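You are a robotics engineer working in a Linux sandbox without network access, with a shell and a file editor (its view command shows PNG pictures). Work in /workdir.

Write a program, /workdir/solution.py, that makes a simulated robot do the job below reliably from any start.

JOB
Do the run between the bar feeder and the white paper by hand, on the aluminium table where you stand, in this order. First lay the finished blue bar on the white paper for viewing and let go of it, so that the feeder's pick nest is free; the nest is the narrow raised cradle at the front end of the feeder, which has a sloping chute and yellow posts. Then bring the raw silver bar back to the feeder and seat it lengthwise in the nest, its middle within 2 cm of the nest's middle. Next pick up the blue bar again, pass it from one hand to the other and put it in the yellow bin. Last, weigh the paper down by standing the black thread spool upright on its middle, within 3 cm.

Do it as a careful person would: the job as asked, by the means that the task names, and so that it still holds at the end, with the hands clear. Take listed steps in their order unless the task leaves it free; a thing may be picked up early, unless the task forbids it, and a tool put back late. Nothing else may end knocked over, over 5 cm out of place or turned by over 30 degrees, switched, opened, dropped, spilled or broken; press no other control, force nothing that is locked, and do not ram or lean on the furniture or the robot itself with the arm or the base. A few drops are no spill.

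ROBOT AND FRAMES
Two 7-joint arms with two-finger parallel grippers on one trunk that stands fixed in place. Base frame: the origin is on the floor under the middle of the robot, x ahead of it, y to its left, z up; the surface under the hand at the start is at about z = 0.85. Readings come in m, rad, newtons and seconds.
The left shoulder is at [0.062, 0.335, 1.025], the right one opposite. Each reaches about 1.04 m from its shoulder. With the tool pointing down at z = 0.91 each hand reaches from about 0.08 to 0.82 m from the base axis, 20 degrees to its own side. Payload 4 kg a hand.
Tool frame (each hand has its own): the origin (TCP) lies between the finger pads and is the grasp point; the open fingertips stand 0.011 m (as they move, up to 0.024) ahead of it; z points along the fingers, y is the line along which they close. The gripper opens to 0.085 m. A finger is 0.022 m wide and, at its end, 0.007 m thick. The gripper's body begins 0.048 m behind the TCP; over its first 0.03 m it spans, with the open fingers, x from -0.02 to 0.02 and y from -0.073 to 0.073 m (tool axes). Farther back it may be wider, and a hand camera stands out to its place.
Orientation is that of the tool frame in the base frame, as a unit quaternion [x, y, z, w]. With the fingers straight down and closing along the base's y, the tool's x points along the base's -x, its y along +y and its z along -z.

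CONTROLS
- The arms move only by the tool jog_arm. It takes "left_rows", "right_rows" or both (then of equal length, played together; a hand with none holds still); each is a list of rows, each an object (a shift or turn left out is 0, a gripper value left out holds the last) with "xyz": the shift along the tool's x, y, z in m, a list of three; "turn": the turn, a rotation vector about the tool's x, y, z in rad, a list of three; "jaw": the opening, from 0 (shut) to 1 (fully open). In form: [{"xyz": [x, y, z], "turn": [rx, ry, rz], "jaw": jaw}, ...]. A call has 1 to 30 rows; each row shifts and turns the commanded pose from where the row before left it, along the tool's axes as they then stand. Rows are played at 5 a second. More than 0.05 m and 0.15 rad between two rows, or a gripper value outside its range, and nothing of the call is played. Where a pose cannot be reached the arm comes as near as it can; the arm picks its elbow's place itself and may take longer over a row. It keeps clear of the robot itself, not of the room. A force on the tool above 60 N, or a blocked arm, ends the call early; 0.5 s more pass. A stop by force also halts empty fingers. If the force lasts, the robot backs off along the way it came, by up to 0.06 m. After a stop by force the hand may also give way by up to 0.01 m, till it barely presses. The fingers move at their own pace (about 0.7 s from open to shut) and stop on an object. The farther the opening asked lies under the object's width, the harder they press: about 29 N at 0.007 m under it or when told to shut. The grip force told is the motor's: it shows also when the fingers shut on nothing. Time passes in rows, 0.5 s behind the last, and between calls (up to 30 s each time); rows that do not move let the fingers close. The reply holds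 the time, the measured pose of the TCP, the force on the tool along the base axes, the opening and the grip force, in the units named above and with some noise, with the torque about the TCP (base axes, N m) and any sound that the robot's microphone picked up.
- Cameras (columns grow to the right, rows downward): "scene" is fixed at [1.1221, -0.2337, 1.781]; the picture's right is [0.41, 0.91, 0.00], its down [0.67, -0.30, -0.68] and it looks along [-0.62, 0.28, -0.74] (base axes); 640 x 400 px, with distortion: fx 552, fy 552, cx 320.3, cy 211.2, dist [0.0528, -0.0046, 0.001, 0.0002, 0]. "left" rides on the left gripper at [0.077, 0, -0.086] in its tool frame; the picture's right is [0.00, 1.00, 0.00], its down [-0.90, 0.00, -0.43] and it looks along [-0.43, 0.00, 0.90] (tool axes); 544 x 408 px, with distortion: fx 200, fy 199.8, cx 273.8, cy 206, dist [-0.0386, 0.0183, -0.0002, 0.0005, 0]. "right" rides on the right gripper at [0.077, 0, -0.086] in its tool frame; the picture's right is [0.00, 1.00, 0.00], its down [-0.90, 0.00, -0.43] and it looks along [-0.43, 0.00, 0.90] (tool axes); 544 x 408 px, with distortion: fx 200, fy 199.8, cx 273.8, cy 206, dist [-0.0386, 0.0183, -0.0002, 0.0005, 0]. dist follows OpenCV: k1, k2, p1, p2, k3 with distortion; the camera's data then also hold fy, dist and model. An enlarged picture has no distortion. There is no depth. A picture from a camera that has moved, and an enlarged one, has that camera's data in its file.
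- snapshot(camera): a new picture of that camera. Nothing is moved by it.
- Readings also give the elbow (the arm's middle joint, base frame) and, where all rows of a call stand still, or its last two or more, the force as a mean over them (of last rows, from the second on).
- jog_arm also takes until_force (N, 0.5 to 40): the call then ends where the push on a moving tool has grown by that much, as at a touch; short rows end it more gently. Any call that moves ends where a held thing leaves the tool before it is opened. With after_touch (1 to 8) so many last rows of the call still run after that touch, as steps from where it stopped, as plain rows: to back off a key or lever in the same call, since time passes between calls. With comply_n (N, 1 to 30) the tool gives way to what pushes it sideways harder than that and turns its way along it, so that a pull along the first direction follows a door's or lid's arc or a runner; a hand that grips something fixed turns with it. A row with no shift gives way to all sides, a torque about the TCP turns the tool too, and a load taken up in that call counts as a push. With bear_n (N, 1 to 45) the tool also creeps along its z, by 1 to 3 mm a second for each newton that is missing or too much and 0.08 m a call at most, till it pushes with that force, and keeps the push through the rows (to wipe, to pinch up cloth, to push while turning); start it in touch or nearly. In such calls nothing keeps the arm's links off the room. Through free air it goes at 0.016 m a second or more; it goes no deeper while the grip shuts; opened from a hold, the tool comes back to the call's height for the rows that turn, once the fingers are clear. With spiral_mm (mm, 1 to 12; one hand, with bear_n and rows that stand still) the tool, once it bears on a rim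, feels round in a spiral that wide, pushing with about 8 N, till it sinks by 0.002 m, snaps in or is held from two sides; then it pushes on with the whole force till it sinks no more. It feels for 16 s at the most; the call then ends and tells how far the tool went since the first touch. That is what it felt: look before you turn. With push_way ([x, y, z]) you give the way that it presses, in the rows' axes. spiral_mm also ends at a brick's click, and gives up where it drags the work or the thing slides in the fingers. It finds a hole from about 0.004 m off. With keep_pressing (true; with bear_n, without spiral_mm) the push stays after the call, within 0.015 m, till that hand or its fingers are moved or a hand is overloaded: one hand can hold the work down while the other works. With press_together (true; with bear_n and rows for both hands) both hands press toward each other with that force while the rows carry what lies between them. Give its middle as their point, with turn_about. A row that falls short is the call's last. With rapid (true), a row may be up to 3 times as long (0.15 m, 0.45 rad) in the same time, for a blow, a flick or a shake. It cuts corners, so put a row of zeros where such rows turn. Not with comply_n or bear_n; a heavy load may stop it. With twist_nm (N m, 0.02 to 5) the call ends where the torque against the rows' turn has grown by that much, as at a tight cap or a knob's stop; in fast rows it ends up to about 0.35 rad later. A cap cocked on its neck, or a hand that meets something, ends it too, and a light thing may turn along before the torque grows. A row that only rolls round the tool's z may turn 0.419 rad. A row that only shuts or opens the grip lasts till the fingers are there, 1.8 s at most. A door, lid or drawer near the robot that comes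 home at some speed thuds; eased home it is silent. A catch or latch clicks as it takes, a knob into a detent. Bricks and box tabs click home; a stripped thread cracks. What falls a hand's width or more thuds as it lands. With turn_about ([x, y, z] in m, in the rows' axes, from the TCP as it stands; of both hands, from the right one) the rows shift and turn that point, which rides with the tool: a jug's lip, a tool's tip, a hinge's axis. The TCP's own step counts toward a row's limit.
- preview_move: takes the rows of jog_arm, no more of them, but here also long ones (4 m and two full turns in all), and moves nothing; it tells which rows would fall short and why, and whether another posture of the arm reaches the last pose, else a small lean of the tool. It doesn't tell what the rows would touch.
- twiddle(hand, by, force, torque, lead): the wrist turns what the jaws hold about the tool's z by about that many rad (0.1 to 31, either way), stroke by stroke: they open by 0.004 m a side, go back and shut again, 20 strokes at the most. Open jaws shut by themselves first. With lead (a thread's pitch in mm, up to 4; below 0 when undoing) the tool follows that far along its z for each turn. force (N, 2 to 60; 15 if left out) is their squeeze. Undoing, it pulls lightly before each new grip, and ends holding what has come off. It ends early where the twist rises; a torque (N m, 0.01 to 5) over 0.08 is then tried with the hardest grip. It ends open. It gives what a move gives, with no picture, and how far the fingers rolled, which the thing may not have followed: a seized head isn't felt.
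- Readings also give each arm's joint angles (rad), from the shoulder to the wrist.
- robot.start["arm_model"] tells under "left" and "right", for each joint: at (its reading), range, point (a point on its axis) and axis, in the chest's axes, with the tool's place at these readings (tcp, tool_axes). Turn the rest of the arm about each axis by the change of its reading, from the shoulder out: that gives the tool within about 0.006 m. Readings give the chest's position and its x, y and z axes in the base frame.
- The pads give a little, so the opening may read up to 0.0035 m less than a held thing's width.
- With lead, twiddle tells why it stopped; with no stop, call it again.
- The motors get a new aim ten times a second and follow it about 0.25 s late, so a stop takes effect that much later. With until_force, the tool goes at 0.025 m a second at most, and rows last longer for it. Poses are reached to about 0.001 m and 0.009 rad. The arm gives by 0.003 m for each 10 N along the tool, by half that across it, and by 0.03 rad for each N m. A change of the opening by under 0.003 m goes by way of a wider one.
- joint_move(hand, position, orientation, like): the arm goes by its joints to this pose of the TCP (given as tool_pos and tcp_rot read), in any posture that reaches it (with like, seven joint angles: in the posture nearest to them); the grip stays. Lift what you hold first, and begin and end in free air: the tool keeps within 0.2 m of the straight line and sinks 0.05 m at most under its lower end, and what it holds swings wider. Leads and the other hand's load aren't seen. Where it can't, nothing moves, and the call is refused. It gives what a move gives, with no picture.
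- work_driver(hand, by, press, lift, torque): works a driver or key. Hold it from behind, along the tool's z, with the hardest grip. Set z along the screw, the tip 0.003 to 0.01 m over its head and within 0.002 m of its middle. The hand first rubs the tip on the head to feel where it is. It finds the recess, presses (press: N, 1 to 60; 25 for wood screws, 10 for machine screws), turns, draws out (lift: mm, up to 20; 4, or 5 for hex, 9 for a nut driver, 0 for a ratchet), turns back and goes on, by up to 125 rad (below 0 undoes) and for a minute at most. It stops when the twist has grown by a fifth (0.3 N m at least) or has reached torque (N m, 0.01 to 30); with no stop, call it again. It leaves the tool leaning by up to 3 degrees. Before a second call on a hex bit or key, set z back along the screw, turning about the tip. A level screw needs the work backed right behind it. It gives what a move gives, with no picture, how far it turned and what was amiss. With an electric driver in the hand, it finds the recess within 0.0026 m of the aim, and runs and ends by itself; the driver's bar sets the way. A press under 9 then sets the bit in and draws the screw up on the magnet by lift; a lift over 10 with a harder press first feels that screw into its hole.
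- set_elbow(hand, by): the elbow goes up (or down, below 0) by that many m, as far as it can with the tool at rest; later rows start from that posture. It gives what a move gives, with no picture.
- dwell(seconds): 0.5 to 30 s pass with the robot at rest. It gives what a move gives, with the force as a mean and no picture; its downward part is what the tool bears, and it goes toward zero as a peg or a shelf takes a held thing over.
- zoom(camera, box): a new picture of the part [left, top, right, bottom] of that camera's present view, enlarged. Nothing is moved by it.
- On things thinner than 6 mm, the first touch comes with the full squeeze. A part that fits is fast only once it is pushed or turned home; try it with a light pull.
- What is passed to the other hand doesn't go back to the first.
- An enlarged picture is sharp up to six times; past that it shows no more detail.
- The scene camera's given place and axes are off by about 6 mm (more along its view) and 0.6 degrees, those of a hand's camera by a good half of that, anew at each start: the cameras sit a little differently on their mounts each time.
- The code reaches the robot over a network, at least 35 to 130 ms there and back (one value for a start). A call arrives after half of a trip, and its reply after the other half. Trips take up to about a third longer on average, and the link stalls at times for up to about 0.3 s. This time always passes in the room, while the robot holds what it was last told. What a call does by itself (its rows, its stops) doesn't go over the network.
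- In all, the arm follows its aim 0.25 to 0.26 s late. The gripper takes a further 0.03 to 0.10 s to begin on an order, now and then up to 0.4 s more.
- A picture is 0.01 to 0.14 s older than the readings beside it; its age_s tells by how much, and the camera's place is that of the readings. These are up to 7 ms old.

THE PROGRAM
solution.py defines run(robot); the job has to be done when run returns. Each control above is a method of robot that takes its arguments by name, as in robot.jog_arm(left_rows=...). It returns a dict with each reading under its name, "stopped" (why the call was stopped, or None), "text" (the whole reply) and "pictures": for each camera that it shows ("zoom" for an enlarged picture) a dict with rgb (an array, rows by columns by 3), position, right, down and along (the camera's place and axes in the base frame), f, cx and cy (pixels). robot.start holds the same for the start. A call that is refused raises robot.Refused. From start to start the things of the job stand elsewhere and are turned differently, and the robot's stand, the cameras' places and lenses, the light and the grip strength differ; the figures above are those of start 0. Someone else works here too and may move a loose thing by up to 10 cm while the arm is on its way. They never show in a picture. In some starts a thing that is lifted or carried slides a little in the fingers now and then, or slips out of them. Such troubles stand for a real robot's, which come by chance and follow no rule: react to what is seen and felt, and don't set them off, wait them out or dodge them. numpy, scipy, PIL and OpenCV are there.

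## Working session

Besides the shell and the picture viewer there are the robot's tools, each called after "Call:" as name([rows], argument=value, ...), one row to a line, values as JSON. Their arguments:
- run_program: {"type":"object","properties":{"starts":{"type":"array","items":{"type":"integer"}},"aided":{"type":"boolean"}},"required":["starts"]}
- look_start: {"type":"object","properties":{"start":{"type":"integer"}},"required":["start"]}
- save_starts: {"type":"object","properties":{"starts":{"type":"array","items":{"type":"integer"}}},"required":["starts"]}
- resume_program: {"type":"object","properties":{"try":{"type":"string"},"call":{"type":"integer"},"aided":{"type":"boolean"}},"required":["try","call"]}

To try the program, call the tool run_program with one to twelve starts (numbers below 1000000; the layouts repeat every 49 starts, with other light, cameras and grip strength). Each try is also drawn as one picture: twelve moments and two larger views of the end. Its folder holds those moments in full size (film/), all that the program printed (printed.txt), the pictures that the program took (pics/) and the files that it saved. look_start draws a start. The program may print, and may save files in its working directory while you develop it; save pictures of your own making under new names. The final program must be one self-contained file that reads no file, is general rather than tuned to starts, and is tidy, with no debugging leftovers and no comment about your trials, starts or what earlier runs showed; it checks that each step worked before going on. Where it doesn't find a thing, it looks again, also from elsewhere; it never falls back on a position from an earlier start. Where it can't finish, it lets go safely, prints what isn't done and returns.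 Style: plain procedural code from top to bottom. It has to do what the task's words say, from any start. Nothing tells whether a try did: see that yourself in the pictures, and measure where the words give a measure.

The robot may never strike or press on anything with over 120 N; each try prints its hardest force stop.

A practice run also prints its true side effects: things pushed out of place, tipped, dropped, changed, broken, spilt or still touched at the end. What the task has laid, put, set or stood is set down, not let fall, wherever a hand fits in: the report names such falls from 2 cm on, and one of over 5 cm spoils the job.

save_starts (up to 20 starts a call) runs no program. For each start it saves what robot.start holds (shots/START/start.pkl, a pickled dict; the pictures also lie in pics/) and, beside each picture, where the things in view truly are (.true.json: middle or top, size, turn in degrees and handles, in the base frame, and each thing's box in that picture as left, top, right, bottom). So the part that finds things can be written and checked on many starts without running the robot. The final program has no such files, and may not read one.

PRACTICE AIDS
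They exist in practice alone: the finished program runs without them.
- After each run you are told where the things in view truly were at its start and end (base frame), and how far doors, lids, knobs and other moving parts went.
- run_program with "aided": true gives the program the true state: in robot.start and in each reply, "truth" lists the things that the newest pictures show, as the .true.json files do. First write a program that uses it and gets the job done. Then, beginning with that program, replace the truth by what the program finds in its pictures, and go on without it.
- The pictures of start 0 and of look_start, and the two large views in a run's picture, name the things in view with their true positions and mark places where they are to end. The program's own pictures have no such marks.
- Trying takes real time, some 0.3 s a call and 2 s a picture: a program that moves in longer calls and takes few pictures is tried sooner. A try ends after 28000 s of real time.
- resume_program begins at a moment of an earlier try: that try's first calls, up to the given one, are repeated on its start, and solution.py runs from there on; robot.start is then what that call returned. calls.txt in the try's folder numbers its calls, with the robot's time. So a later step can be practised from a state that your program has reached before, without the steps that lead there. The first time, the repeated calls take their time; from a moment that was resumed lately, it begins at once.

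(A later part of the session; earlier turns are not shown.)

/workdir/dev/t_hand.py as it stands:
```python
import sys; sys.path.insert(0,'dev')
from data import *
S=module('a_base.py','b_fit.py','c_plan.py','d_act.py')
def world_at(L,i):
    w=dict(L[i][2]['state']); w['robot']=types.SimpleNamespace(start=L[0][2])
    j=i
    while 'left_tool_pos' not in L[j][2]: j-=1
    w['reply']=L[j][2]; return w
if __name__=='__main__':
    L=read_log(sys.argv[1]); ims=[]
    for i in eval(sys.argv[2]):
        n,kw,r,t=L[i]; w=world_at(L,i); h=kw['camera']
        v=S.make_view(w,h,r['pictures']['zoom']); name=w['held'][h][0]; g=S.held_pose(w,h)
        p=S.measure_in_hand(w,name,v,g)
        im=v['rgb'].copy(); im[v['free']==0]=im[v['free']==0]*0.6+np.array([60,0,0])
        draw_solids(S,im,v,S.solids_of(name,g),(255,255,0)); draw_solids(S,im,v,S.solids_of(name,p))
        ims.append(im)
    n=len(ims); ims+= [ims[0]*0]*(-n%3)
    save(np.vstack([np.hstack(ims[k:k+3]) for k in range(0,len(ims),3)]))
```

Call:
run_program(starts=[0,13,21,16,1,18,4,6,8,32,35,2], aided=true)

```text
start 0: the program ran to its end; ended at 389 s after 153 calls; force stops 0; side effects: none; picture: runs/009_start0/film.png
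truly, at the start (base frame, m): finished anodised bar middle [0.695, 0.107, 0.862], turned 70.0 degrees; sheet of paper middle [0.668, -0.098, 0.85]; raw aluminium bar middle [0.456, 0.093, 0.862], turned -90.0 degrees; bar feeder middle [0.968, 0.332, 0.981], turned -90.0 degrees; done bin top [0.423, -0.296, 0.854], turned -148.0 degrees; thread spool middle [0.56, 0.417, 0.895], turned -42.0 degrees; part-used thread spool middle [0.33, 0.18, 0.895], turned -90.0 degrees; yellow parts bin middle [0.423, -0.296, 0.912], turned -148.0 degrees
truly, at the end (base frame, m): finished anodised bar middle [0.438, -0.285, 0.866], turned 25.0 degrees; sheet of paper middle [0.668, -0.098, 0.85]; raw aluminium bar middle [0.764, 0.237, 0.926], turned -90.0 degrees; bar feeder middle [0.968, 0.332, 0.981], turned -90.0 degrees; done bin top [0.423, -0.296, 0.854], turned -148.0 degrees; thread spool middle [0.668, -0.098, 0.895], turned -143.0 degrees; yellow parts bin middle [0.423, -0.296, 0.912], turned -148.0 degrees; part-used thread spool middle [0.33, 0.18, 0.895], turned -90.0 degrees
truly, parts that move: feeder ram slides from 0 (shut) to 124 (open) mm: 0 at the start, 0 to 0 on the way, 0 at the end
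39 Trouble: the blue bar has been moved.
45 Trouble: the blue bar has been moved.
real 1050 s, calls 154, robot time 389

start 13: the program ran to its end; ended at 470 s after 174 calls; force stops 0; side effects: none; picture: runs/009_start13/film.png
truly, at the start (base frame, m): finished anodised bar middle [0.765, 0.169, 0.884], turned 0.0 degrees; sheet of paper middle [0.668, -0.098, 0.85]; raw aluminium bar middle [0.393, 0.015, 0.862], turned -90.0 degrees; bar feeder middle [0.968, 0.332, 0.981], turned -90.0 degrees; done bin top [0.421, -0.529, 0.854], turned 110.0 degrees; thread spool middle [0.487, 0.461, 0.895], turned 27.0 degrees; part-used thread spool middle [0.391, 0.18, 0.895], turned -90.0 degrees
truly, at the end (base frame, m): finished anodised bar middle [0.419, -0.534, 0.866], turned 20.0 degrees; sheet of paper middle [0.667, -0.096, 0.85]; raw aluminium bar middle [0.769, 0.237, 0.926], turned -90.0 degrees; bar feeder middle [0.968, 0.332, 0.981], turned -90.0 degrees; done bin top [0.421, -0.529, 0.854], turned 110.0 degrees; thread spool middle [0.666, -0.109, 0.895], turned -123.0 degrees; part-used thread spool middle [0.391, 0.18, 0.895], turned -90.0 degrees; yellow parts bin middle [0.421, -0.529, 0.912], turned 110.0 degrees
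truly, parts that move: feeder ram slides from 0 (shut) to 124 (open) mm: 0 at the start, 0 to 0 on the way, 0 at the end
64 Trouble: the raw bar has been moved.
84 Trouble: the raw bar slipped out of the left hand.
real 1224 s, calls 175, robot time 470

start 21: the program ran to its end; ended at 364 s after 135 calls; force stops 0; side effects: none; picture: runs/009_start21/film.png
truly, at the start (base frame, m): finished anodised bar middle [0.791, 0.116, 0.862], turned -64.0 degrees; sheet of paper middle [0.668, -0.148, 0.85]; raw aluminium bar middle [0.497, 0.055, 0.862], turned -90.0 degrees; bar feeder middle [0.968, 0.282, 0.981], turned -90.0 degrees; done bin top [0.421, -0.315, 0.854], turned 21.0 degrees; thread spool middle [0.408, 0.227, 0.895], turned 30.0 degrees; part-used thread spool middle [0.346, 0.13, 0.895], turned -90.0 degrees; yellow parts bin middle [0.421, -0.315, 0.912], turned 21.0 degrees
truly, at the end (base frame, m): finished anodised bar middle [0.424, -0.314, 0.866], turned 108.0 degrees; sheet of paper middle [0.668, -0.149, 0.85]; raw aluminium bar middle [0.764, 0.187, 0.926], turned -90.0 degrees; bar feeder middle [0.968, 0.282, 0.981], turned -90.0 degrees; done bin top [0.421, -0.315, 0.854], turned 21.0 degrees; thread spool middle [0.668, -0.149, 0.895], turned -91.0 degrees; yellow parts bin middle [0.421, -0.315, 0.912], turned 21.0 degrees; part-used thread spool middle [0.346, 0.13, 0.895], turned -90.0 degrees
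truly, parts that move: feeder ram slides from 0 (shut) to 124 (open) mm: 0 at the start, 0 to 0 on the way, 0 at the end; main switch turns from 0 (shut) to 90 (open) degrees: 90 at the start, 90 to 90 on the way, 90 at the end
real 1004 s, calls 136, robot time 364

start 16: the program ran to its end; ended at 939 s after 392 calls; force stops 0; side effects: spool tipped; picture: runs/009_start16/film.png
truly, at the start (base frame, m): finished anodised bar middle [0.784, 0.306, 0.904], turned 178.0 degrees; sheet of paper middle [0.668, -0.098, 0.85]; raw aluminium bar middle [0.366, 0.065, 0.862], turned -90.0 degrees; bar feeder middle [0.968, 0.332, 0.981], turned -90.0 degrees; done bin top [0.703, -0.416, 0.854], turned -14.0 degrees; thread spool middle [0.442, 0.334, 0.895], turned 122.0 degrees; part-used thread spool middle [0.375, 0.18, 0.895], turned -90.0 degrees
truly, at the end (base frame, m): finished anodised bar middle [0.72, -0.419, 0.866], turned 26.0 degrees; sheet of paper middle [0.669, -0.099, 0.85]; raw aluminium bar middle [0.768, 0.237, 0.926], turned -90.0 degrees; bar feeder middle [0.968, 0.332, 0.981], turned -90.0 degrees; done bin top [0.703, -0.416, 0.854], turned -14.0 degrees; thread spool middle [0.56, 0.105, 0.885], turned 30.0 degrees; part-used thread spool middle [0.375, 0.18, 0.895], turned -90.0 degrees; yellow parts bin middle [0.703, -0.416, 0.912], turned -14.0 degrees
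truly, parts that move: feeder ram slides from 0 (shut) to 124 (open) mm: 0 at the start, 0 to 0 on the way, 0 at the end
92 Trouble: the blue bar slipped out of the left hand.
105 Trouble: the blue bar slipped out of the left hand.
121 Trouble: the blue bar slipped out of the left hand.
174 Trouble: the black spool slipped out of the left hand.
198 Trouble: the black spool can't be found.
222 Trouble: the black spool can't be found.
246 Trouble: the black spool can't be found.
270 Trouble: the black spool can't be found.
294 Trouble: the black spool can't be found.
318 Trouble: the black spool can't be found.
342 Trouble: the black spool can't be found.
366 Trouble: the black spool can't be found.
390 Trouble: the black spool can't be found.
392 Not done: stand the black spool on the paper.
real 2122 s, calls 393, robot time 939

start 1: the program ran to its end; ended at 529 s after 214 calls; force stops 0; side effects: none; picture: runs/009_start1/film.png
truly, at the start (base frame, m): finished anodised bar middle [0.86, 0.033, 0.862], turned 115.0 degrees; sheet of paper middle [0.818, -0.148, 0.85]; raw aluminium bar middle [0.579, 0.006, 0.862], turned -90.0 degrees; bar feeder middle [1.118, 0.282, 0.981], turned -90.0 degrees; done bin top [0.579, -0.519, 0.854], turned -96.0 degrees; thread spool middle [0.589, 0.393, 0.895], turned -69.0 degrees; part-used thread spool middle [0.539, 0.13, 0.895], turned -90.0 degrees
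truly, at the end (base frame, m): finished anodised bar middle [0.579, -0.525, 0.866], turned -146.0 degrees; sheet of paper middle [0.818, -0.148, 0.85]; raw aluminium bar middle [0.914, 0.187, 0.926], turned -90.0 degrees; bar feeder middle [1.118, 0.282, 0.981], turned -90.0 degrees; done bin top [0.579, -0.519, 0.854], turned -96.0 degrees; thread spool middle [0.817, -0.149, 0.895], turned 179.0 degrees; part-used thread spool middle [0.539, 0.13, 0.895], turned -90.0 degrees; yellow parts bin middle [0.579, -0.519, 0.912], turned -96.0 degrees; main switch middle [0.37, 0.33, 0.748], turned to 90.0 degrees (shut 0.0, open 90.0)
truly, parts that move: feeder ram slides from 0 (shut) to 124 (open) mm: 0 at the start, 0 to 0 on the way, 0 at the end; main switch turns from 0 (shut) to 90 (open) degrees: 90 at the start, 90 to 90 on the way, 90 at the end
45 Trouble: the blue bar slipped out of the left hand.
47 Trouble: the left arm was stopped: stopped in row 1 (left hand): the held thing left the tool; the commanded pose is now the measured one.
64 Trouble: the blue bar slipped out of the left hand.
156 Trouble: the blue bar slipped out of the right hand.
real 1333 s, calls 215, robot time 529

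start 18: the program ran to its end; ended at 374 s after 141 calls; force stops 0; side effects: none; picture: runs/009_start18/film.png
truly, at the start (base frame, m): finished anodised bar middle [0.761, 0.237, 0.926], turned -90.0 degrees; sheet of paper middle [0.668, -0.098, 0.85]; raw aluminium bar middle [0.486, 0.031, 0.862], turned -90.0 degrees; bar feeder middle [0.968, 0.332, 0.981], turned -90.0 degrees; done bin top [0.63, -0.44, 0.854], turned 67.0 degrees; thread spool middle [0.656, 0.22, 0.895], turned -84.0 degrees; part-used thread spool middle [0.392, 0.18, 0.895], turned -90.0 degrees
truly, at the end (base frame, m): finished anodised bar middle [0.624, -0.453, 0.866], turned 26.0 degrees; sheet of paper middle [0.666, -0.097, 0.85]; raw aluminium bar middle [0.768, 0.237, 0.926], turned -90.0 degrees; bar feeder middle [0.968, 0.332, 0.981], turned -90.0 degrees; done bin top [0.63, -0.44, 0.854], turned 67.0 degrees; thread spool middle [0.661, -0.095, 0.895], turned -138.0 degrees; part-used thread spool middle [0.392, 0.18, 0.895], turned -90.0 degrees; yellow parts bin middle [0.63, -0.44, 0.912], turned 67.0 degrees
truly, parts that move: feeder ram slides from 0 (shut) to 124 (open) mm: 0 at the start, 0 to 0 on the way, 0 at the end; main switch turns from 0 (shut) to 90 (open) degrees: 90 at the start, 90 to 90 on the way, 90 at the end
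real 999 s, calls 142, robot time 374

start 4: the program ran to its end; ended at 475 s after 205 calls; force stops 0; side effects: none; picture: runs/009_start4/film.png
truly, at the start (base frame, m): finished anodised bar middle [0.793, 0.236, 0.935], turned 13.0 degrees; sheet of paper middle [0.668, -0.098, 0.85]; raw aluminium bar middle [0.473, 0.003, 0.862], turned -90.0 degrees; bar feeder middle [0.968, 0.332, 0.981], turned -90.0 degrees; done bin top [0.432, -0.513, 0.854], turned 19.0 degrees; thread spool middle [0.47, 0.425, 0.895], turned 49.0 degrees; part-used thread spool middle [0.341, 0.18, 0.895], turned -90.0 degrees
truly, at the end (base frame, m): finished anodised bar middle [0.433, -0.513, 0.866], turned 69.0 degrees; sheet of paper middle [0.666, -0.098, 0.85]; raw aluminium bar middle [0.766, 0.237, 0.926], turned -90.0 degrees; bar feeder middle [0.968, 0.332, 0.981], turned -90.0 degrees; done bin top [0.432, -0.513, 0.854], turned 19.0 degrees; thread spool middle [0.666, -0.097, 0.895], turned -37.0 degrees; part-used thread spool middle [0.341, 0.18, 0.895], turned -90.0 degrees; yellow parts bin middle [0.432, -0.513, 0.912], turned 19.0 degrees
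truly, parts that move: feeder ram slides from 0 (shut) to 124 (open) mm: 0 at the start, 0 to 0 on the way, 0 at the end
43 Trouble: the blue bar slipped out of the left hand.
45 Trouble: the left arm was stopped: stopped in row 1 (left hand): the held thing left the tool; the commanded pose is now the measured one.
71 Trouble: the blue bar slipped out of the left hand.
138 Trouble: the blue bar slipped out of the left hand.
real 1242 s, calls 206, robot time 475

start 6: the program ran to its end; ended at 580 s after 221 calls; force stops 0; side effects: none; picture: runs/009_start6/film.png
truly, at the start (base frame, m): finished anodised bar middle [0.787, 0.254, 0.936], turned -153.0 degrees; sheet of paper middle [0.668, -0.098, 0.85]; raw aluminium bar middle [0.518, 0.055, 0.862], turned -90.0 degrees; bar feeder middle [0.968, 0.332, 0.981], turned -90.0 degrees; done bin top [0.705, -0.35, 0.854], turned 80.0 degrees; thread spool middle [0.552, 0.429, 0.895], turned -47.0 degrees; part-used thread spool middle [0.369, 0.18, 0.895], turned -90.0 degrees
truly, at the end (base frame, m): finished anodised bar middle [0.704, -0.353, 0.866], turned -150.0 degrees; sheet of paper middle [0.665, -0.095, 0.85]; raw aluminium bar middle [0.769, 0.237, 0.926], turned -90.0 degrees; bar feeder middle [0.968, 0.332, 0.981], turned -90.0 degrees; done bin top [0.705, -0.35, 0.854], turned 80.0 degrees; thread spool middle [0.664, -0.099, 0.895], turned -131.0 degrees; part-used thread spool middle [0.369, 0.18, 0.895], turned -90.0 degrees; yellow parts bin middle [0.705, -0.35, 0.912], turned 80.0 degrees
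truly, parts that move: feeder ram slides from 0 (shut) to 124 (open) mm: 0 at the start, 0 to 0 on the way, 0 at the end; main switch turns from 0 (shut) to 90 (open) degrees: 90 at the start, 90 to 90 on the way, 90 at the end
68 Trouble: the raw bar slipped out of the left hand.
70 Trouble: the left arm was stopped: stopped in row 1 (left hand): the held thing left the tool; the commanded pose is now the measured one.
140 Trouble: the blue bar slipped out of the right hand.
158 Trouble: the blue bar slipped out of the right hand.
193 Trouble: the black spool has been moved.
real 1466 s, calls 222, robot time 580

start 8: the program ran to its end; ended at 407 s after 148 calls; force stops 0; side effects: none; picture: runs/009_start8/film.png
truly, at the start (base frame, m): finished anodised bar middle [0.746, 0.179, 0.862], turned 95.0 degrees; sheet of paper middle [0.668, -0.098, 0.85]; raw aluminium bar middle [0.541, 0.107, 0.862], turned -90.0 degrees; bar feeder middle [0.968, 0.332, 0.981], turned -90.0 degrees; done bin top [0.418, -0.322, 0.854], turned -151.0 degrees; thread spool middle [0.506, 0.325, 0.895], turned 40.0 degrees; part-used thread spool middle [0.33, 0.18, 0.895], turned -90.0 degrees; yellow parts bin middle [0.418, -0.322, 0.912], turned -151.0 degrees
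truly, at the end (base frame, m): finished anodised bar middle [0.429, -0.317, 0.866], turned 168.0 degrees; sheet of paper middle [0.667, -0.097, 0.85]; raw aluminium bar middle [0.768, 0.237, 0.926], turned -90.0 degrees; bar feeder middle [0.968, 0.332, 0.981], turned -90.0 degrees; done bin top [0.418, -0.322, 0.854], turned -151.0 degrees; thread spool middle [0.666, -0.096, 0.895], turned 50.0 degrees; yellow parts bin middle [0.418, -0.322, 0.912], turned -151.0 degrees; part-used thread spool middle [0.33, 0.18, 0.895], turned -90.0 degrees
truly, parts that move: feeder ram slides from 0 (shut) to 124 (open) mm: 0 at the start, 0 to 0 on the way, 0 at the end
95 Trouble: the blue bar has slid in the fingers.
real 1129 s, calls 149, robot time 406

start 32: the program ran to its end; ended at 427 s after 157 calls; force stops 0; side effects: none; picture: runs/009_start32/film.png
truly, at the start (base frame, m): finished anodised bar middle [0.794, 0.251, 0.935], turned -162.0 degrees; sheet of paper middle [0.668, -0.098, 0.85]; raw aluminium bar middle [0.407, 0.044, 0.862], turned -90.0 degrees; bar feeder middle [0.968, 0.332, 0.981], turned -90.0 degrees; done bin top [0.68, -0.447, 0.854], turned -121.0 degrees; thread spool middle [0.564, 0.25, 0.895], turned 145.0 degrees; part-used thread spool middle [0.383, 0.18, 0.895], turned -90.0 degrees
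truly, at the end (base frame, m): finished anodised bar middle [0.682, -0.438, 0.866], turned -138.0 degrees; sheet of paper middle [0.67, -0.097, 0.85]; raw aluminium bar middle [0.768, 0.237, 0.926], turned 90.0 degrees; bar feeder middle [0.968, 0.332, 0.981], turned -90.0 degrees; done bin top [0.68, -0.447, 0.854], turned -121.0 degrees; thread spool middle [0.663, -0.102, 0.895], turned 38.0 degrees; part-used thread spool middle [0.383, 0.18, 0.895], turned -90.0 degrees; yellow parts bin middle [0.68, -0.447, 0.912], turned -121.0 degrees
truly, parts that move: feeder ram slides from 0 (shut) to 124 (open) mm: 0 at the start, 0 to 0 on the way, 0 at the end; main switch turns from 0 (shut) to 90 (open) degrees: 90 at the start, 90 to 90 on the way, 90 at the end
65 Trouble: the fingers didn't get the raw bar free.
real 1136 s, calls 158, robot time 427

start 35: the program ran to its end; ended at 364 s after 138 calls; force stops 0; side effects: none; picture: runs/009_start35/film.png
truly, at the start (base frame, m): finished anodised bar middle [0.824, 0.183, 0.862], turned -92.0 degrees; sheet of paper middle [0.718, -0.098, 0.85]; raw aluminium bar middle [0.54, 0.027, 0.862], turned -90.0 degrees; bar feeder middle [1.018, 0.332, 0.981], turned -90.0 degrees; done bin top [0.612, -0.486, 0.854], turned -169.0 degrees; thread spool middle [0.577, 0.224, 0.895], turned 40.0 degrees; part-used thread spool middle [0.424, 0.18, 0.895], turned -90.0 degrees
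truly, at the end (base frame, m): finished anodised bar middle [0.622, -0.48, 0.866], turned 3.0 degrees; sheet of paper middle [0.718, -0.097, 0.85]; raw aluminium bar middle [0.818, 0.237, 0.926], turned -90.0 degrees; bar feeder middle [1.018, 0.332, 0.981], turned -90.0 degrees; done bin top [0.612, -0.486, 0.854], turned -169.0 degrees; thread spool middle [0.718, -0.093, 0.895], turned -59.0 degrees; part-used thread spool middle [0.424, 0.18, 0.895], turned -90.0 degrees; yellow parts bin middle [0.612, -0.486, 0.912], turned -169.0 degrees
truly, parts that move: feeder ram slides from 0 (shut) to 124 (open) mm: 0 at the start, 0 to 0 on the way, 0 at the end
real 1014 s, calls 139, robot time 364

start 2: the program ran to its end; ended at 379 s after 140 calls; force stops 0; side effects: none; picture: runs/009_start2/film.png
truly, at the start (base frame, m): finished anodised bar middle [0.793, -0.026, 0.863], turned -3.0 degrees; sheet of paper middle [0.668, -0.099, 0.85]; raw aluminium bar middle [0.354, -0.009, 0.862], turned -90.0 degrees; bar feeder middle [0.968, 0.332, 0.981], turned -90.0 degrees; done bin top [0.617, -0.46, 0.854], turned -119.0 degrees; thread spool middle [0.666, 0.363, 0.895], turned 37.0 degrees; part-used thread spool middle [0.42, 0.206, 0.895], turned -90.0 degrees
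truly, at the end (base frame, m): finished anodised bar middle [0.614, -0.463, 0.866], turned 11.0 degrees; sheet of paper middle [0.668, -0.098, 0.85]; raw aluminium bar middle [0.764, 0.237, 0.926], turned -90.0 degrees; bar feeder middle [0.968, 0.332, 0.981], turned -90.0 degrees; done bin top [0.617, -0.46, 0.854], turned -119.0 degrees; thread spool middle [0.668, -0.097, 0.895], turned -63.0 degrees; part-used thread spool middle [0.42, 0.206, 0.895], turned -90.0 degrees; yellow parts bin middle [0.617, -0.46, 0.912], turned -119.0 degrees
truly, parts that move: feeder ram slides from 0 (shut) to 124 (open) mm: 0 at the start, 0 to 0 on the way, 0 at the end
real 1026 s, calls 141, robot time 379
```

```bash
cd /workdir && for s in 16 1 4 6; do echo "== $s"; grep -v "mount\|^[0-9]* measure \(feeder\|bin\|paper\)" runs/009_start$s/events.txt | cut -c1-110 | head -62; done
```

```text
== 16
32 measure raw bar x2 err [-1  0  0] sc 0.43
32 Done: find the things on the table.
40 measure blue bar x3 err [-1  1 -1] sc 0.59
40 pick blue bar for paper: p30 a24.0 h6.2 op 52 in [0. 0. 1.] out [-0.4  0.   0.9]
43 measure blue bar x1 err [-1  0  0] sc 0.53
50 in hand blue bar err [0 0 1] sc 0.47 moved [-14. -11.] 2 deg
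53 in hand blue bar err [1 0 0] sc 0.52 moved [-1. -1.] -0 deg
58 STOP row 8 (left hand) touch
58 put blue bar paper True 0.4 [0.1, 0.6, 0.5]
61 measure blue bar x1 err [ 1  0 -1] sc 0.64
63 Done: lay the blue bar on the paper.
63 pick raw bar for nest: p-15 a-8.0 h6.5 op 52 in [0. 0. 1.] out [0. 0. 1.]
66 measure raw bar x1 err [-2  0  0] sc 0.53
71 in hand raw bar err [0 1 1] sc 0.53 moved [ 1. -0.] 1 deg
73 in hand raw bar err [ 0 -1  0] sc 0.49 moved [-0.  0.] -1 deg
78 STOP row 9 (left hand) touch
78 put raw bar nest True 1.1 [-0.4, -1.0, 0.3]
81 measure raw bar x1 err [-1  0  0] sc 0.56
81 Done: seat the raw bar in the nest.
81 pick blue bar for other hand: p-30 a-32.0 h6.2 op 52 in [0. 0. 1.] out [0. 0. 1.]
85 measure blue bar x1 err [ 0  0 -1] sc 0.59
90 in hand blue bar err [0 0 0] sc 0.52 moved [ 1. -1.] 2 deg
91 in hand blue bar err [0 0 0] sc 0.52 moved [-0. -1.] -1 deg
91 handover p-15 a16.0 h4.5
92 STOP row 14 (left hand): the held thing left the tool
92 Trouble: the blue bar slipped out of the left hand.
98 measure blue bar x3 err [-1  1 -1] sc 0.48
98 pick blue bar for other hand: p-7 a-32.0 h3.4 op 52 in [0. 0. 1.] out [0. 0. 1.]
101 measure blue bar x1 err [ 0  1 -1] sc 0.64
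105 STOP row 10 (left hand): the held thing left the tool
105 Trouble: the blue bar slipped out of the left hand.
111 measure blue bar x3 err [-1  1 -1] sc 0.52
111 pick blue bar for other hand: p-7 a-32.0 h3.4 op 52 in [0. 0. 1.] out [0. 0. 1.]
114 measure blue bar x1 err [ 0  0 -1] sc 0.63
119 in hand blue bar err [0 0 0] sc 0.55 moved [1. 1.] 0 deg
120 in hand blue bar err [0 0 0] sc 0.56 moved [ 0. -0.] 0 deg
120 handover p-15 a-8.0 h4.5
121 STOP row 30 (left hand): the held thing left the tool
121 Trouble: the blue bar slipped out of the left hand.
127 measure blue bar x3 err [1 2 0] sc 0.55
127 pick blue bar for other hand: p-7 a-32.0 h3.4 op 52 in [0. 0. 1.] out [0. 0. 1.]
130 measure blue bar x1 err [0 1 0] sc 0.58
135 in hand blue bar err [0 0 0] sc 0.55 moved [ 0. -0.] 0 deg
136 in hand blue bar err [0 0 0] sc 0.55 moved [-0.  0.] 0 deg
136 handover p-15 a-8.0 h4.5
138 set_elbow [0.2291, 0.3587, 1.4086]
142 in hand blue bar err [ 0 -1 -1] sc 0.51 moved [ 0. -1.] 1 deg
151 in hand blue bar err [1 0 0] sc 0.52 moved [-2. -1.] 0 deg
156 STOP row 8 (right hand) touch
156 put blue bar bin True -0.1 [-0.4, 0.0, -0.6]
159 measure blue bar x1 err [-1  1  0] sc 0.52
160 Done: pass the blue bar to the other hand and put it in the bin.
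164 measure black spool x1 err [-1  0  0] sc 0.54
164 pick black spool for paper: p-15 a3.6 h-1.5 op 85 in [0. 0. 1.] out [0. 0. 1.]
167 measure black spool x1 err [ 0 -1  0] sc 0.54
174 STOP row 15 (left hand): the held thing left the tool
174 Trouble: the black spool slipped out of the left hand.
178 measure black spool x1 None sc 0.49
198 Trouble: the black spool can't be found.
202 measure black spool x1 None sc 0.52
222 Trouble: the black spool can't be found.
226 measure black spool x1 None sc 0.53
== 1
28 measure raw bar x2 err [ 0 -1  0] sc 0.57
28 Done: find the things on the table.
36 measure blue bar x3 err [0 0 0] sc 0.57
36 pick blue bar for paper: p-53 a0.0 h6.8 op 52 in [0. 0. 1.] out [0. 0. 1.]
39 measure blue bar x1 err [1 1 0] sc 0.58
44 in hand blue bar err [ 1  0 -1] sc 0.55 moved [-1.  1.] 1 deg
45 Trouble: the blue bar slipped out of the left hand.
46 STOP row 1 (left hand): the held thing left the tool
47 Trouble: the left arm was stopped: stopped in row 1 (left hand): the held thing left the tool; the commande
55 measure blue bar x3 err [ 0 -1 -1] sc 0.55
55 pick blue bar for paper: p-53 a0.0 h6.8 op 52 in [0. 0. 1.] out [0. 0. 1.]
58 measure blue bar x1 err [ 1  0 -1] sc 0.61
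63 in hand blue bar err [1 0 0] sc 0.52 moved [-0. -1.] -1 deg
64 STOP row 19 (left hand): the held thing left the tool
64 Trouble: the blue bar slipped out of the left hand.
72 measure blue bar x3 err [ 0 -1 -1] sc 0.65
72 pick blue bar for paper: p-45 a0.0 h6.8 op 52 in [0. 0. 1.] out [0. 0. 1.]
75 measure blue bar x1 err [ 0  0 -1] sc 0.64
80 in hand blue bar err [0 1 1] sc 0.54 moved [0. 1.] -0 deg
82 in hand blue bar err [1 0 0] sc 0.54 moved [-0. -0.] -0 deg
87 STOP row 8 (left hand) touch
87 put blue bar paper True 0.9 [0.1, 0.2, 1.3]
90 measure blue bar x1 err [ 0 -1 -1] sc 0.64
92 Done: lay the blue bar on the paper.
92 pick raw bar for nest: p-45 a0.0 h8.8 op 52 in [0. 0. 1.] out [0. 0. 1.]
95 measure raw bar x1 err [-1  0  0] sc 0.54
101 in hand raw bar err [-1  0  2] sc 0.46 moved [-1.  2.] -1 deg
104 in hand raw bar err [-2 -1  2] sc 0.47 moved [-1.  0.] -5 deg
106 in hand raw bar err [-1  0  2] sc 0.47 moved [ 1. -1.] 3 deg
111 STOP row 6 (left hand) touch
111 put raw bar clear spot True 3.2 [-0.7, -0.5, 0.3]
117 measure raw bar x2 err [ 0 -1  0] sc 0.49
117 pick raw bar for nest: p-45 a0.0 h8.8 op 52 in [0. 0. 1.] out [0. 0. 1.]
121 measure raw bar x1 err [-1 -1  0] sc 0.63
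126 in hand raw bar err [-1  0  2] sc 0.47 moved [0. 1.] -0 deg
128 in hand raw bar err [-1 -1  0] sc 0.53 moved [ 0. -3.] -1 deg
131 STOP row 9 (left hand) touch
131 put raw bar nest True 0.4 [0.3, -0.3, -0.2]
134 measure raw bar x1 err [-1 -1  0] sc 0.54
134 Done: seat the raw bar in the nest.
134 pick blue bar for other hand: p-38 a-32.0 h6.6 op 52 in [0. 0. 1.] out [0. 0. 1.]
137 measure blue bar x1 err [-1 -1 -1] sc 0.64
144 in hand blue bar err [0 0 1] sc 0.61 moved [0. 1.] 1 deg
145 in hand blue bar err [0 0 1] sc 0.61 moved [ 0. -0.] -0 deg
145 handover p-15 a8.0 h4.5
149 in hand blue bar err [0 0 0] sc 0.48 moved [ 0. -1.] -0 deg
156 STOP row 17 (right hand): the held thing left the tool
156 Trouble: the blue bar slipped out of the right hand.
163 measure blue bar x3 None sc 0.48
171 measure blue bar x3 err [1 1 0] sc 0.52
171 pick blue bar for bin: p-15 a0.0 h4.5 op 52 in [0. 0. 1.] out [0. 0. 1.]
174 measure blue bar x1 err [0 0 0] sc 0.58
179 in hand blue bar err [0 1 0] sc 0.56 moved [ 1. -2.] -3 deg
181 in hand blue bar err [ 0  0 -1] sc 0.53 moved [ 0. -0.] -0 deg
186 STOP row 7 (right hand) touch
186 put blue bar bin True 2.1 [0.6, 0.1, -1.6]
189 measure blue bar x1 err [0 0 0] sc 0.56
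190 Done: pass the blue bar to the other hand and put it in the bin.
194 measure black spool x1 err [ 0 -1  0] sc 0.57
194 pick black spool for paper: p-45 a9.9 h8.1 op 85 in [0. 0. 1.] out [0. 0. 1.]
197 measure black spool x1 err [0 0 0] sc 0.57
207 STOP row 8 (left hand) touch
== 4
28 measure raw bar x2 err [0 0 0] sc 0.61
28 Done: find the things on the table.
36 measure blue bar x3 err [1 0 0] sc 0.61
36 pick blue bar for paper: p-38 a32.0 h6.6 op 52 in [-0.4  0.   0.9] out [-0.4  0.   0.9]
39 measure blue bar x1 err [0 0 0] sc 0.65
43 Trouble: the blue bar slipped out of the left hand.
44 STOP row 1 (left hand): the held thing left the tool
45 Trouble: the left arm was stopped: stopped in row 1 (left hand): the held thing left the tool; the commande
53 measure blue bar x3 None sc 0.60
61 measure blue bar x3 err [ 2  2 -3] sc 0.49
61 pick blue bar for paper: p-22 a8.0 h9.4 op 52 in [-0.1 -0.1  1. ] out [-0.1 -0.1  1. ]
64 measure blue bar x1 err [ 2  2 -3] sc 0.41
70 in hand blue bar err [0 1 0] sc 0.57 moved [1. 2.] 3 deg
71 STOP row 10 (left hand): the held thing left the tool
71 Trouble: the blue bar slipped out of the left hand.
79 measure blue bar x3 None sc 0.56
87 measure blue bar x3 err [ 1  1 10] sc 0.44
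87 pick blue bar for paper: p-30 a-8.0 h6.2 op 52 in [ 0.2 -0.1  1. ] out [ 0.2 -0.1  1. ]
91 measure blue bar x1 err [-1  1 11] sc 0.40
97 in hand blue bar err [ 0  1 -1] sc 0.51 moved [  4. -11.] -14 deg
99 in hand blue bar err [ 1  1 -1] sc 0.48 moved [-0. -0.] 0 deg
104 STOP row 9 (left hand) touch
104 put blue bar paper True 0.3 [0.6, 0.3, -1.0]
107 measure blue bar x1 err [ 0  0 -1] sc 0.52
109 Done: lay the blue bar on the paper.
109 pick raw bar for nest: p-15 a-8.0 h6.5 op 52 in [0. 0. 1.] out [0. 0. 1.]
112 measure raw bar x1 err [0 0 0] sc 0.55
117 in hand raw bar err [0 1 0] sc 0.50 moved [-0.  1.] -0 deg
119 in hand raw bar err [0 0 1] sc 0.51 moved [-0.  0.] -0 deg
124 STOP row 9 (left hand) touch
124 put raw bar nest True -0.3 [-0.7, -1.4, -0.6]
127 measure raw bar x1 err [0 0 0] sc 0.53
127 Done: seat the raw bar in the nest.
127 pick blue bar for other hand: p-15 a-32.0 h4.5 op 52 in [0. 0. 1.] out [0. 0. 1.]
131 measure blue bar x1 err [ 0  0 -1] sc 0.62
136 in hand blue bar err [0 0 1] sc 0.58 moved [-1. -1.] -1 deg
137 in hand blue bar err [-1  2  1] sc 0.58 moved [-0.  0.] -0 deg
137 handover p-15 a0.0 h4.5
138 STOP row 24 (left hand): the held thing left the tool
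138 Trouble: the blue bar slipped out of the left hand.
144 measure blue bar x3 err [1 2 0] sc 0.52
144 pick blue bar for other hand: p-7 a-32.0 h3.4 op 52 in [0. 0. 1.] out [0. 0. 1.]
147 measure blue bar x1 err [1 0 0] sc 0.58
154 in hand blue bar err [0 1 0] sc 0.58 moved [-2. -0.] -0 deg
155 in hand blue bar err [ 0  1 -1] sc 0.59 moved [ 0. -0.] 0 deg
155 handover p7 a16.0 h5.4
159 in hand blue bar err [ 0  1 -1] sc 0.61 moved [-0.  0.] -0 deg
168 in hand blue bar err [ 0  0 -1] sc 0.51 moved [-0. -2.] -0 deg
174 STOP row 17 (right hand) touch
174 put blue bar bin True 4.6 [0.2, -0.3, -1.8]
177 measure blue bar x1 err [1 1 0] sc 0.64
178 Done: pass the blue bar to the other hand and put it in the bin.
182 measure black spool x1 err [1 1 0] sc 0.62
182 pick black spool for paper: p-15 a3.6 h-1.5 op 85 in [0. 0. 1.] out [0. 0. 1.]
186 measure black spool x1 err [0 0 0] sc 0.62
198 STOP row 7 (left hand) touch
198 put black spool paper True 0.5 [0.3, -1.1, -0.1]
201 measure black spool x1 err [0 0 0] sc 0.62
203 Done: stand the black spool on the paper.
== 6
28 measure raw bar x2 err [0 0 0] sc 0.58
28 Done: find the things on the table.
36 measure blue bar x3 err [0 0 0] sc 0.66
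36 pick blue bar for paper: p-30 a-16.0 h8.2 op 41 in [ 0.  -0.1  1. ] out [ 0.  -0.1  1. ]
39 measure blue bar x1 err [0 0 0] sc 0.61
46 in hand blue bar err [ 1  0 -1] sc 0.57 moved [1. 2.] -2 deg
48 in hand blue bar err [ 0  0 -1] sc 0.55 moved [-0. -0.] -1 deg
53 STOP row 7 (left hand) touch
53 put blue bar paper True 1.3 [-0.2, -0.6, -0.1]
56 measure blue bar x1 err [-1  0 -1] sc 0.57
58 Done: lay the blue bar on the paper.
58 pick raw bar for nest: p-15 a-8.0 h6.5 op 52 in [0. 0. 1.] out [0. 0. 1.]
62 measure raw bar x1 err [0 0 0] sc 0.55
68 Trouble: the raw bar slipped out of the left hand.
69 STOP row 1 (left hand): the held thing left the tool
70 Trouble: the left arm was stopped: stopped in row 1 (left hand): the held thing left the tool; the commande
74 measure raw bar x2 None sc 0.18
80 measure raw bar x2 err [0 1 0] sc 0.57
80 pick raw bar for nest: p-15 a-8.0 h6.5 op 52 in [0. 0. 1.] out [0. 0. 1.]
83 measure raw bar x1 err [0 0 0] sc 0.56
89 in hand raw bar err [0 0 0] sc 0.50 moved [-0.  0.] -0 deg
91 in hand raw bar err [ 0 -1  0] sc 0.59 moved [ 0. -2.] 1 deg
93 in hand raw bar err [ 0 -2  1] sc 0.55 moved [0. 1.] -1 deg
97 STOP row 10 (left hand) touch
97 put raw bar nest True 24.8 [-0.3, -0.5, -0.6]
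100 in hand raw bar err [ 0 -1  0] sc 0.54 moved [ 0. -1.] 1 deg
102 STOP row 10 (left hand) touch
102 put raw bar nest True 22.5 [-0.1, -0.4, -1.7]
105 in hand raw bar err [ 0 -1 -1] sc 0.51 moved [0. 0.] -0 deg
108 STOP row 10 (left hand) touch
108 put raw bar nest True 22.0 [0.0, -0.5, 0.4]
111 in hand raw bar err [0 0 0] sc 0.52 moved [ 0. -0.] -0 deg
114 STOP row 9 (left hand) touch
114 put raw bar nest True 1.1 [0.3, -1.5, -0.9]
117 measure raw bar x1 err [1 0 0] sc 0.56
117 Done: seat the raw bar in the nest.
117 pick blue bar for other hand: p-15 a-32.0 h4.5 op 52 in [0. 0. 1.] out [0. 0. 1.]
120 measure blue bar x1 err [-1  0 -1] sc 0.64
125 in hand blue bar err [0 0 0] sc 0.56 moved [-1. -1.] 0 deg
126 in hand blue bar err [ 0  0 -1] sc 0.56 moved [-0.  0.] -0 deg
126 handover p-15 a0.0 h4.5
131 in hand blue bar err [ 0  0 -1] sc 0.44 moved [ 0. -0.] 1 deg
140 STOP row 9 (right hand): the held thing left the tool
140 Trouble: the blue bar slipped out of the right hand.
147 measure blue bar x3 err [0 0 0] sc 0.70
147 pick blue bar for bin: p-15 a0.0 h4.5 op 52 in [0. 0. 1.] out [0. 0. 1.]
150 measure blue bar x1 err [0 1 0] sc 0.55
157 in hand blue bar err [0 0 0] sc 0.50 moved [-0. -1.] -2 deg
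158 STOP row 10 (right hand): the held thing left the tool
158 Trouble: the blue bar slipped out of the right hand.
165 measure blue bar x3 err [1 0 0] sc 0.60
165 pick blue bar for bin: p-15 a0.0 h4.5 op 52 in [0. 0. 1.] out [0. 0. 1.]
168 measure blue bar x1 err [0 0 0] sc 0.60
173 in hand blue bar err [ 1  0 -1] sc 0.50 moved [ 1. -1.] -2 deg
175 in hand blue bar err [ 0 -1 -2] sc 0.49 moved [ 0. -1.] -0 deg
182 STOP row 8 (right hand) touch
182 put blue bar bin True 0.7 [-0.4, -0.2, -0.2]
185 measure blue bar x1 err [-1 -1  0] sc 0.59
186 Done: pass the blue bar to the other hand and put it in the bin.
190 measure black spool x1 err [0 0 0] sc 0.54
190 pick black spool for paper: p-15 a3.6 h-1.5 op 85 in [0. 0. 1.] out [0. 0. 1.]
193 measure black spool x1 None sc 0.54
```

View /workdir/runs/009_start16/film.png

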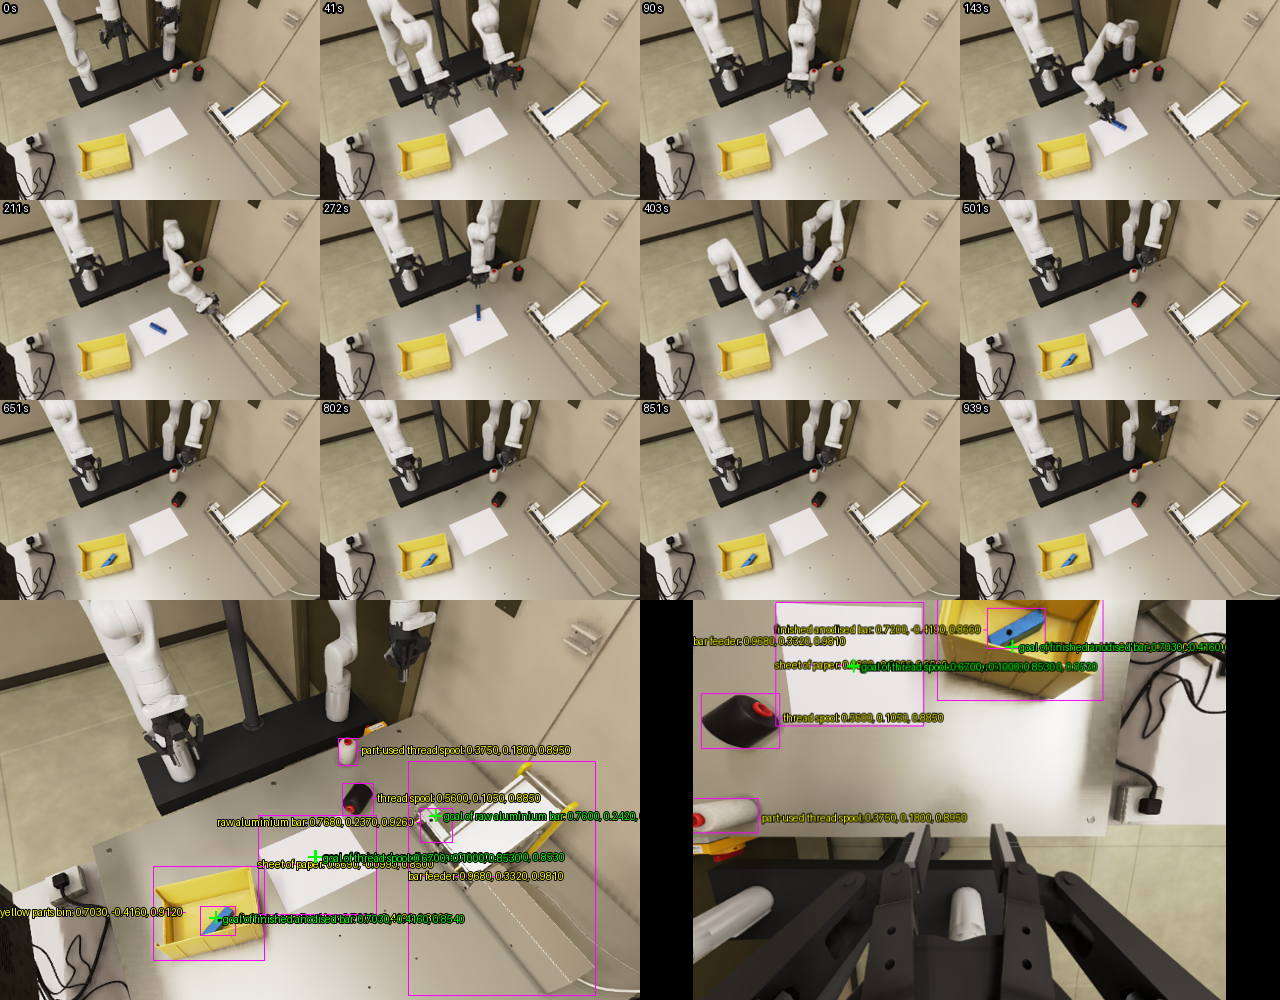

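```bash
cd /workdir/dev && cat show.py pic.py | head -80; python3 show.py 009_start6 91 115 | cut -c1-200; echo; python3 show.py 009_start32 58 70 | cut -c1-200
```

```text
import sys,pickle,numpy as np
np.set_printoptions(precision=3,suppress=True,linewidth=200)
from scipy.spatial.transform import Rotation
L=pickle.load(open(sys.argv[1]+'/log.pkl','rb'))
a,b=int(sys.argv[2]),int(sys.argv[3])
for i,(n,kw,r,t) in enumerate(L):
    if a<=i<=b:
        h='left' if 'left_rows' in kw else 'right' if 'right_rows' in kw else kw.get('hand')
        t='/'.join(x for x in t.split('/') if x not in('jog','follow','_add'))
        if h:
            R=Rotation.from_quat(r[h+'_tcp_rot']).as_matrix()
            print(i,h[0],len(kw.get(h+'_rows',[])),t[-34:],np.array(r[h+'_tool_pos']),'z',np.round(R[:,2],2),'q',np.round(r[h+'_joint angles'],2),'el',np.round(r[h+'_elbow'],2),'op %.1f'%(r[h+'_opening']*1e3),'F',np.round(r[h+'_force']),'STOP' if r['stopped'] else '')
        else: print(i,n,kw.get('camera'),t[-40:])
import sys; sys.path.insert(0,'/workdir/dev')
from t_hand import *
# usage: pic.py cols scale run:call[:thing,thing] ...
ims=[];cache={}
for a in sys.argv[3:]:
    path,i,*names=a.split(':');i=int(i);path='/workdir/runs/'+path
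    if path not in cache: cache={path:read_log(path)}
    L=cache[path];n,kw,r,t=L[i];w=world_at(L,i);cam=kw['camera'];v=S.make_view(w,cam,list(r['pictures'].values())[0]);im=v['rgb'].copy()
    for nm in (names[0].split(',') if names else []):
        nm=[k for k in list(w['things'])+[x[0] for x in w['held'].values()] if k.startswith(nm)]
        if nm: P=w['things'].get(nm[0]);P=S.held_pose(w,cam) if P is None else P;draw_solids(S,im,v,S.solids_of(nm[0],P) or [(P,S.PAPER,0.)])
    ims.append(im)
save(mont(ims,int(sys.argv[1]),float(sys.argv[2]),[a.split('start')[1] for a in sys.argv[3:]]))
Traceback (most recent call last):
  File "/workdir/dev/show.py", line 4, in <module>
    L=pickle.load(open(sys.argv[1]+'/log.pkl','rb'))
                  ~~~~^^^^^^^^^^^^^^^^^^^^^^^^^^^^^
FileNotFoundError: [Errno 2] No such file or directory: '009_start6/log.pkl'
Traceback (most recent call last):
  File "/workdir/dev/show.py", line 4, in <module>
    L=pickle.load(open(sys.argv[1]+'/log.pkl','rb'))
                  ~~~~^^^^^^^^^^^^^^^^^^^^^^^^^^^^^
FileNotFoundError: [Errno 2] No such file or directory: '009_start32/log.pkl'
```

```bash
cd /workdir && for s in 0 13 21 16 1 18 4 6 8 32 35 2; do echo "== $s: $(grep -h 'put \|None' runs/009_start$s/events.txt | sed 's/ True//; s/put //; s/measure //; s/ bar//; s/black //' | tr '\n' '|')"; done; echo; grep -h "spool" runs/009_start13/events.txt runs/009_start18/events.txt runs/009_start32/events.txt; grep -A12 "^5[5-9]" runs/009_start32/events.txt | head -20
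```

```text
== 0: 45 blue x1 None sc 0.26|68 blue paper -0.0 [-0.6, 0.0, -0.4]|89 raw nest -0.6 [-0.3, -0.2, -0.4]|125 blue bin 0.6 [-0.3, -0.3, -1.5]|129 Done: pass the blue to the other hand and it in the bin.|146 spool paper -0.2 [0.5, 0.2, -0.4]|
== 13: 55 blue paper 7.9 [-0.2, -0.2, 0.0]|64 raw x1 None sc 0.10|68 raw x2 None sc 0.08|88 raw x2 None sc 0.04|111 raw nest -0.6 [0.4, -0.3, -0.1]|146 blue bin 0.8 [0.3, -0.7, 0.1]|150 Done: pass the blue to the other hand and it in the bin.|167 spool paper 0.2 [1.0, 0.3, -1.0]|
== 21: 51 blue paper 1.1 [-0.5, 0.7, 0.6]|71 raw nest 0.8 [0.3, -0.6, -1.0]|106 blue bin -0.5 [-0.2, 0.2, -0.8]|110 Done: pass the blue to the other hand and it in the bin.|128 spool paper 0.2 [-0.5, 0.3, -0.7]|
== 16: 58 blue paper 0.4 [0.1, 0.6, 0.5]|78 raw nest 1.1 [-0.4, -1.0, 0.3]|156 blue bin -0.1 [-0.4, 0.0, -0.6]|160 Done: pass the blue to the other hand and it in the bin.|178 spool x1 None sc 0.49|202 spool x1 None sc 0.52|226 spool x1 None sc 0.53|250 spool x1 None sc 0.52|274 spool x1 None sc 0.53|298 spool x1 None sc 0.52|322 spool x1 None sc 0.52|346 spool x1 None sc 0.53|370 spool x1 None sc 0.41|
== 1: 87 blue paper 0.9 [0.1, 0.2, 1.3]|111 raw clear spot 3.2 [-0.7, -0.5, 0.3]|131 raw nest 0.4 [0.3, -0.3, -0.2]|163 blue x3 None sc 0.48|186 blue bin 2.1 [0.6, 0.1, -1.6]|190 Done: pass the blue to the other hand and it in the bin.|207 spool paper 1.9 [-0.6, 0.2, 0.0]|
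== 18: 53 blue paper -1.1 [0.1, -0.2, 1.1]|77 raw nest 1.9 [0.1, -0.3, -0.6]|112 blue bin -0.2 [-0.2, 0.4, -1.2]|116 Done: pass the blue to the other hand and it in the bin.|134 spool paper -0.2 [-0.6, -0.7, -0.4]|
== 4: 53 blue x3 None sc 0.60|79 blue x3 None sc 0.56|104 blue paper 0.3 [0.6, 0.3, -1.0]|124 raw nest -0.3 [-0.7, -1.4, -0.6]|174 blue bin 4.6 [0.2, -0.3, -1.8]|178 Done: pass the blue to the other hand and it in the bin.|198 spool paper 0.5 [0.3, -1.1, -0.1]|
== 6: 53 blue paper 1.3 [-0.2, -0.6, -0.1]|74 raw x2 None sc 0.18|97 raw nest 24.8 [-0.3, -0.5, -0.6]|102 raw nest 22.5 [-0.1, -0.4, -1.7]|108 raw nest 22.0 [0.0, -0.5, 0.4]|114 raw nest 1.1 [0.3, -1.5, -0.9]|182 blue bin 0.7 [-0.4, -0.2, -0.2]|186 Done: pass the blue to the other hand and it in the bin.|193 spool x1 None sc 0.54|197 spool x1 None sc 0.57|214 spool paper -0.8 [-0.3, 0.0, -0.6]|
== 8: 53 blue paper -0.5 [0.7, 0.5, -1.4]|75 raw nest -0.4 [0.5, -1.5, 0.7]|116 blue bin 0.1 [-0.4, 0.3, 1.2]|120 Done: pass the blue to the other hand and it in the bin.|141 spool paper 0.7 [-0.1, -0.6, 0.1]|
== 32: 51 blue paper -0.2 [1.0, 0.0, -0.1]|69 raw x2 None sc 0.10|92 raw nest -0.1 [-0.1, -0.6, -0.4]|126 blue bin 0.5 [-0.2, -0.3, -1.0]|130 Done: pass the blue to the other hand and it in the bin.|150 spool paper 0.0 [-0.6, 0.0, -0.6]|
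== 35: 52 blue paper -0.0 [-0.4, -0.2, -0.2]|73 raw nest -0.5 [0.2, -0.7, -0.4]|110 blue bin -0.2 [-0.3, 0.5, -1.0]|114 Done: pass the blue to the other hand and it in the bin.|131 spool paper -0.5 [0.3, 0.0, -1.5]|
== 2: 53 blue paper -0.3 [0.0, 0.7, -1.4]|73 raw nest -1.1 [0.1, -0.3, -1.1]|110 blue bin -0.0 [-0.9, 1.0, -1.5]|114 Done: pass the blue to the other hand and it in the bin.|133 spool paper -0.5 [-0.6, -0.2, -0.3]|

154 measure black spool x1 err [ 0 -1  0] sc 0.62
154 pick black spool for paper: p-15 a3.6 h-1.5 op 85 in [0. 0. 1.] out [0. 0. 1.]
157 measure black spool x1 err [1 0 0] sc 0.62
167 put black spool paper True 0.2 [1.0, 0.3, -1.0]
170 measure black spool x1 err [ 0 -1  0] sc 0.62
172 Done: stand the black spool on the paper.
120 measure black spool x1 err [1 1 0] sc 0.63
120 pick black spool for paper: p-15 a3.6 h-1.5 op 85 in [0. 0. 1.] out [0. 0. 1.]
124 measure black spool x1 err [-1  0  0] sc 0.63
134 put black spool paper True -0.2 [-0.6, -0.7, -0.4]
137 measure black spool x1 err [-1  0  0] sc 0.63
139 Done: stand the black spool on the paper.
134 measure black spool x1 err [ 1 -1  0] sc 0.61
134 pick black spool for paper: p-15 a3.6 h-1.5 op 85 in [0. 0. 1.] out [0. 0. 1.]
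137 measure black spool x1 err [ 0 -1  0] sc 0.61
150 put black spool paper True 0.0 [-0.6, 0.0, -0.6]
153 measure black spool x1 err [0 0 0] sc 0.61
155 Done: stand the black spool on the paper.
56 measure paper x1 err [0 0 0] sc 0.61
56 Done: lay the blue bar on the paper.
56 pick raw bar for nest: p-15 a-8.0 h6.5 op 52 in [0. 0. 1.] out [0. 0. 1.]
60 measure raw bar x1 err [0 0 0] sc 0.56
65 Trouble: the fingers didn't get the raw bar free.
69 measure raw bar x2 None sc 0.10
75 measure raw bar x2 err [0 0 0] sc 0.61
75 pick raw bar for nest: p-15 a-8.0 h6.5 op 52 in [0. 0. 1.] out [0. 0. 1.]
79 measure raw bar x1 err [ 0 -1  0] sc 0.44
84 in hand raw bar err [1 0 0] sc 0.50 moved [ 1. -1.] -0 deg
87 in hand raw bar err [ 0  1 -1] sc 0.49 moved [-0. -1.] 2 deg
92 STOP row 10 (left hand) touch
92 put raw bar nest True -0.1 [-0.1, -0.6, -0.4]
95 measure raw bar x1 err [1 0 0] sc 0.55
95 Done: seat the raw bar in the nest.
```

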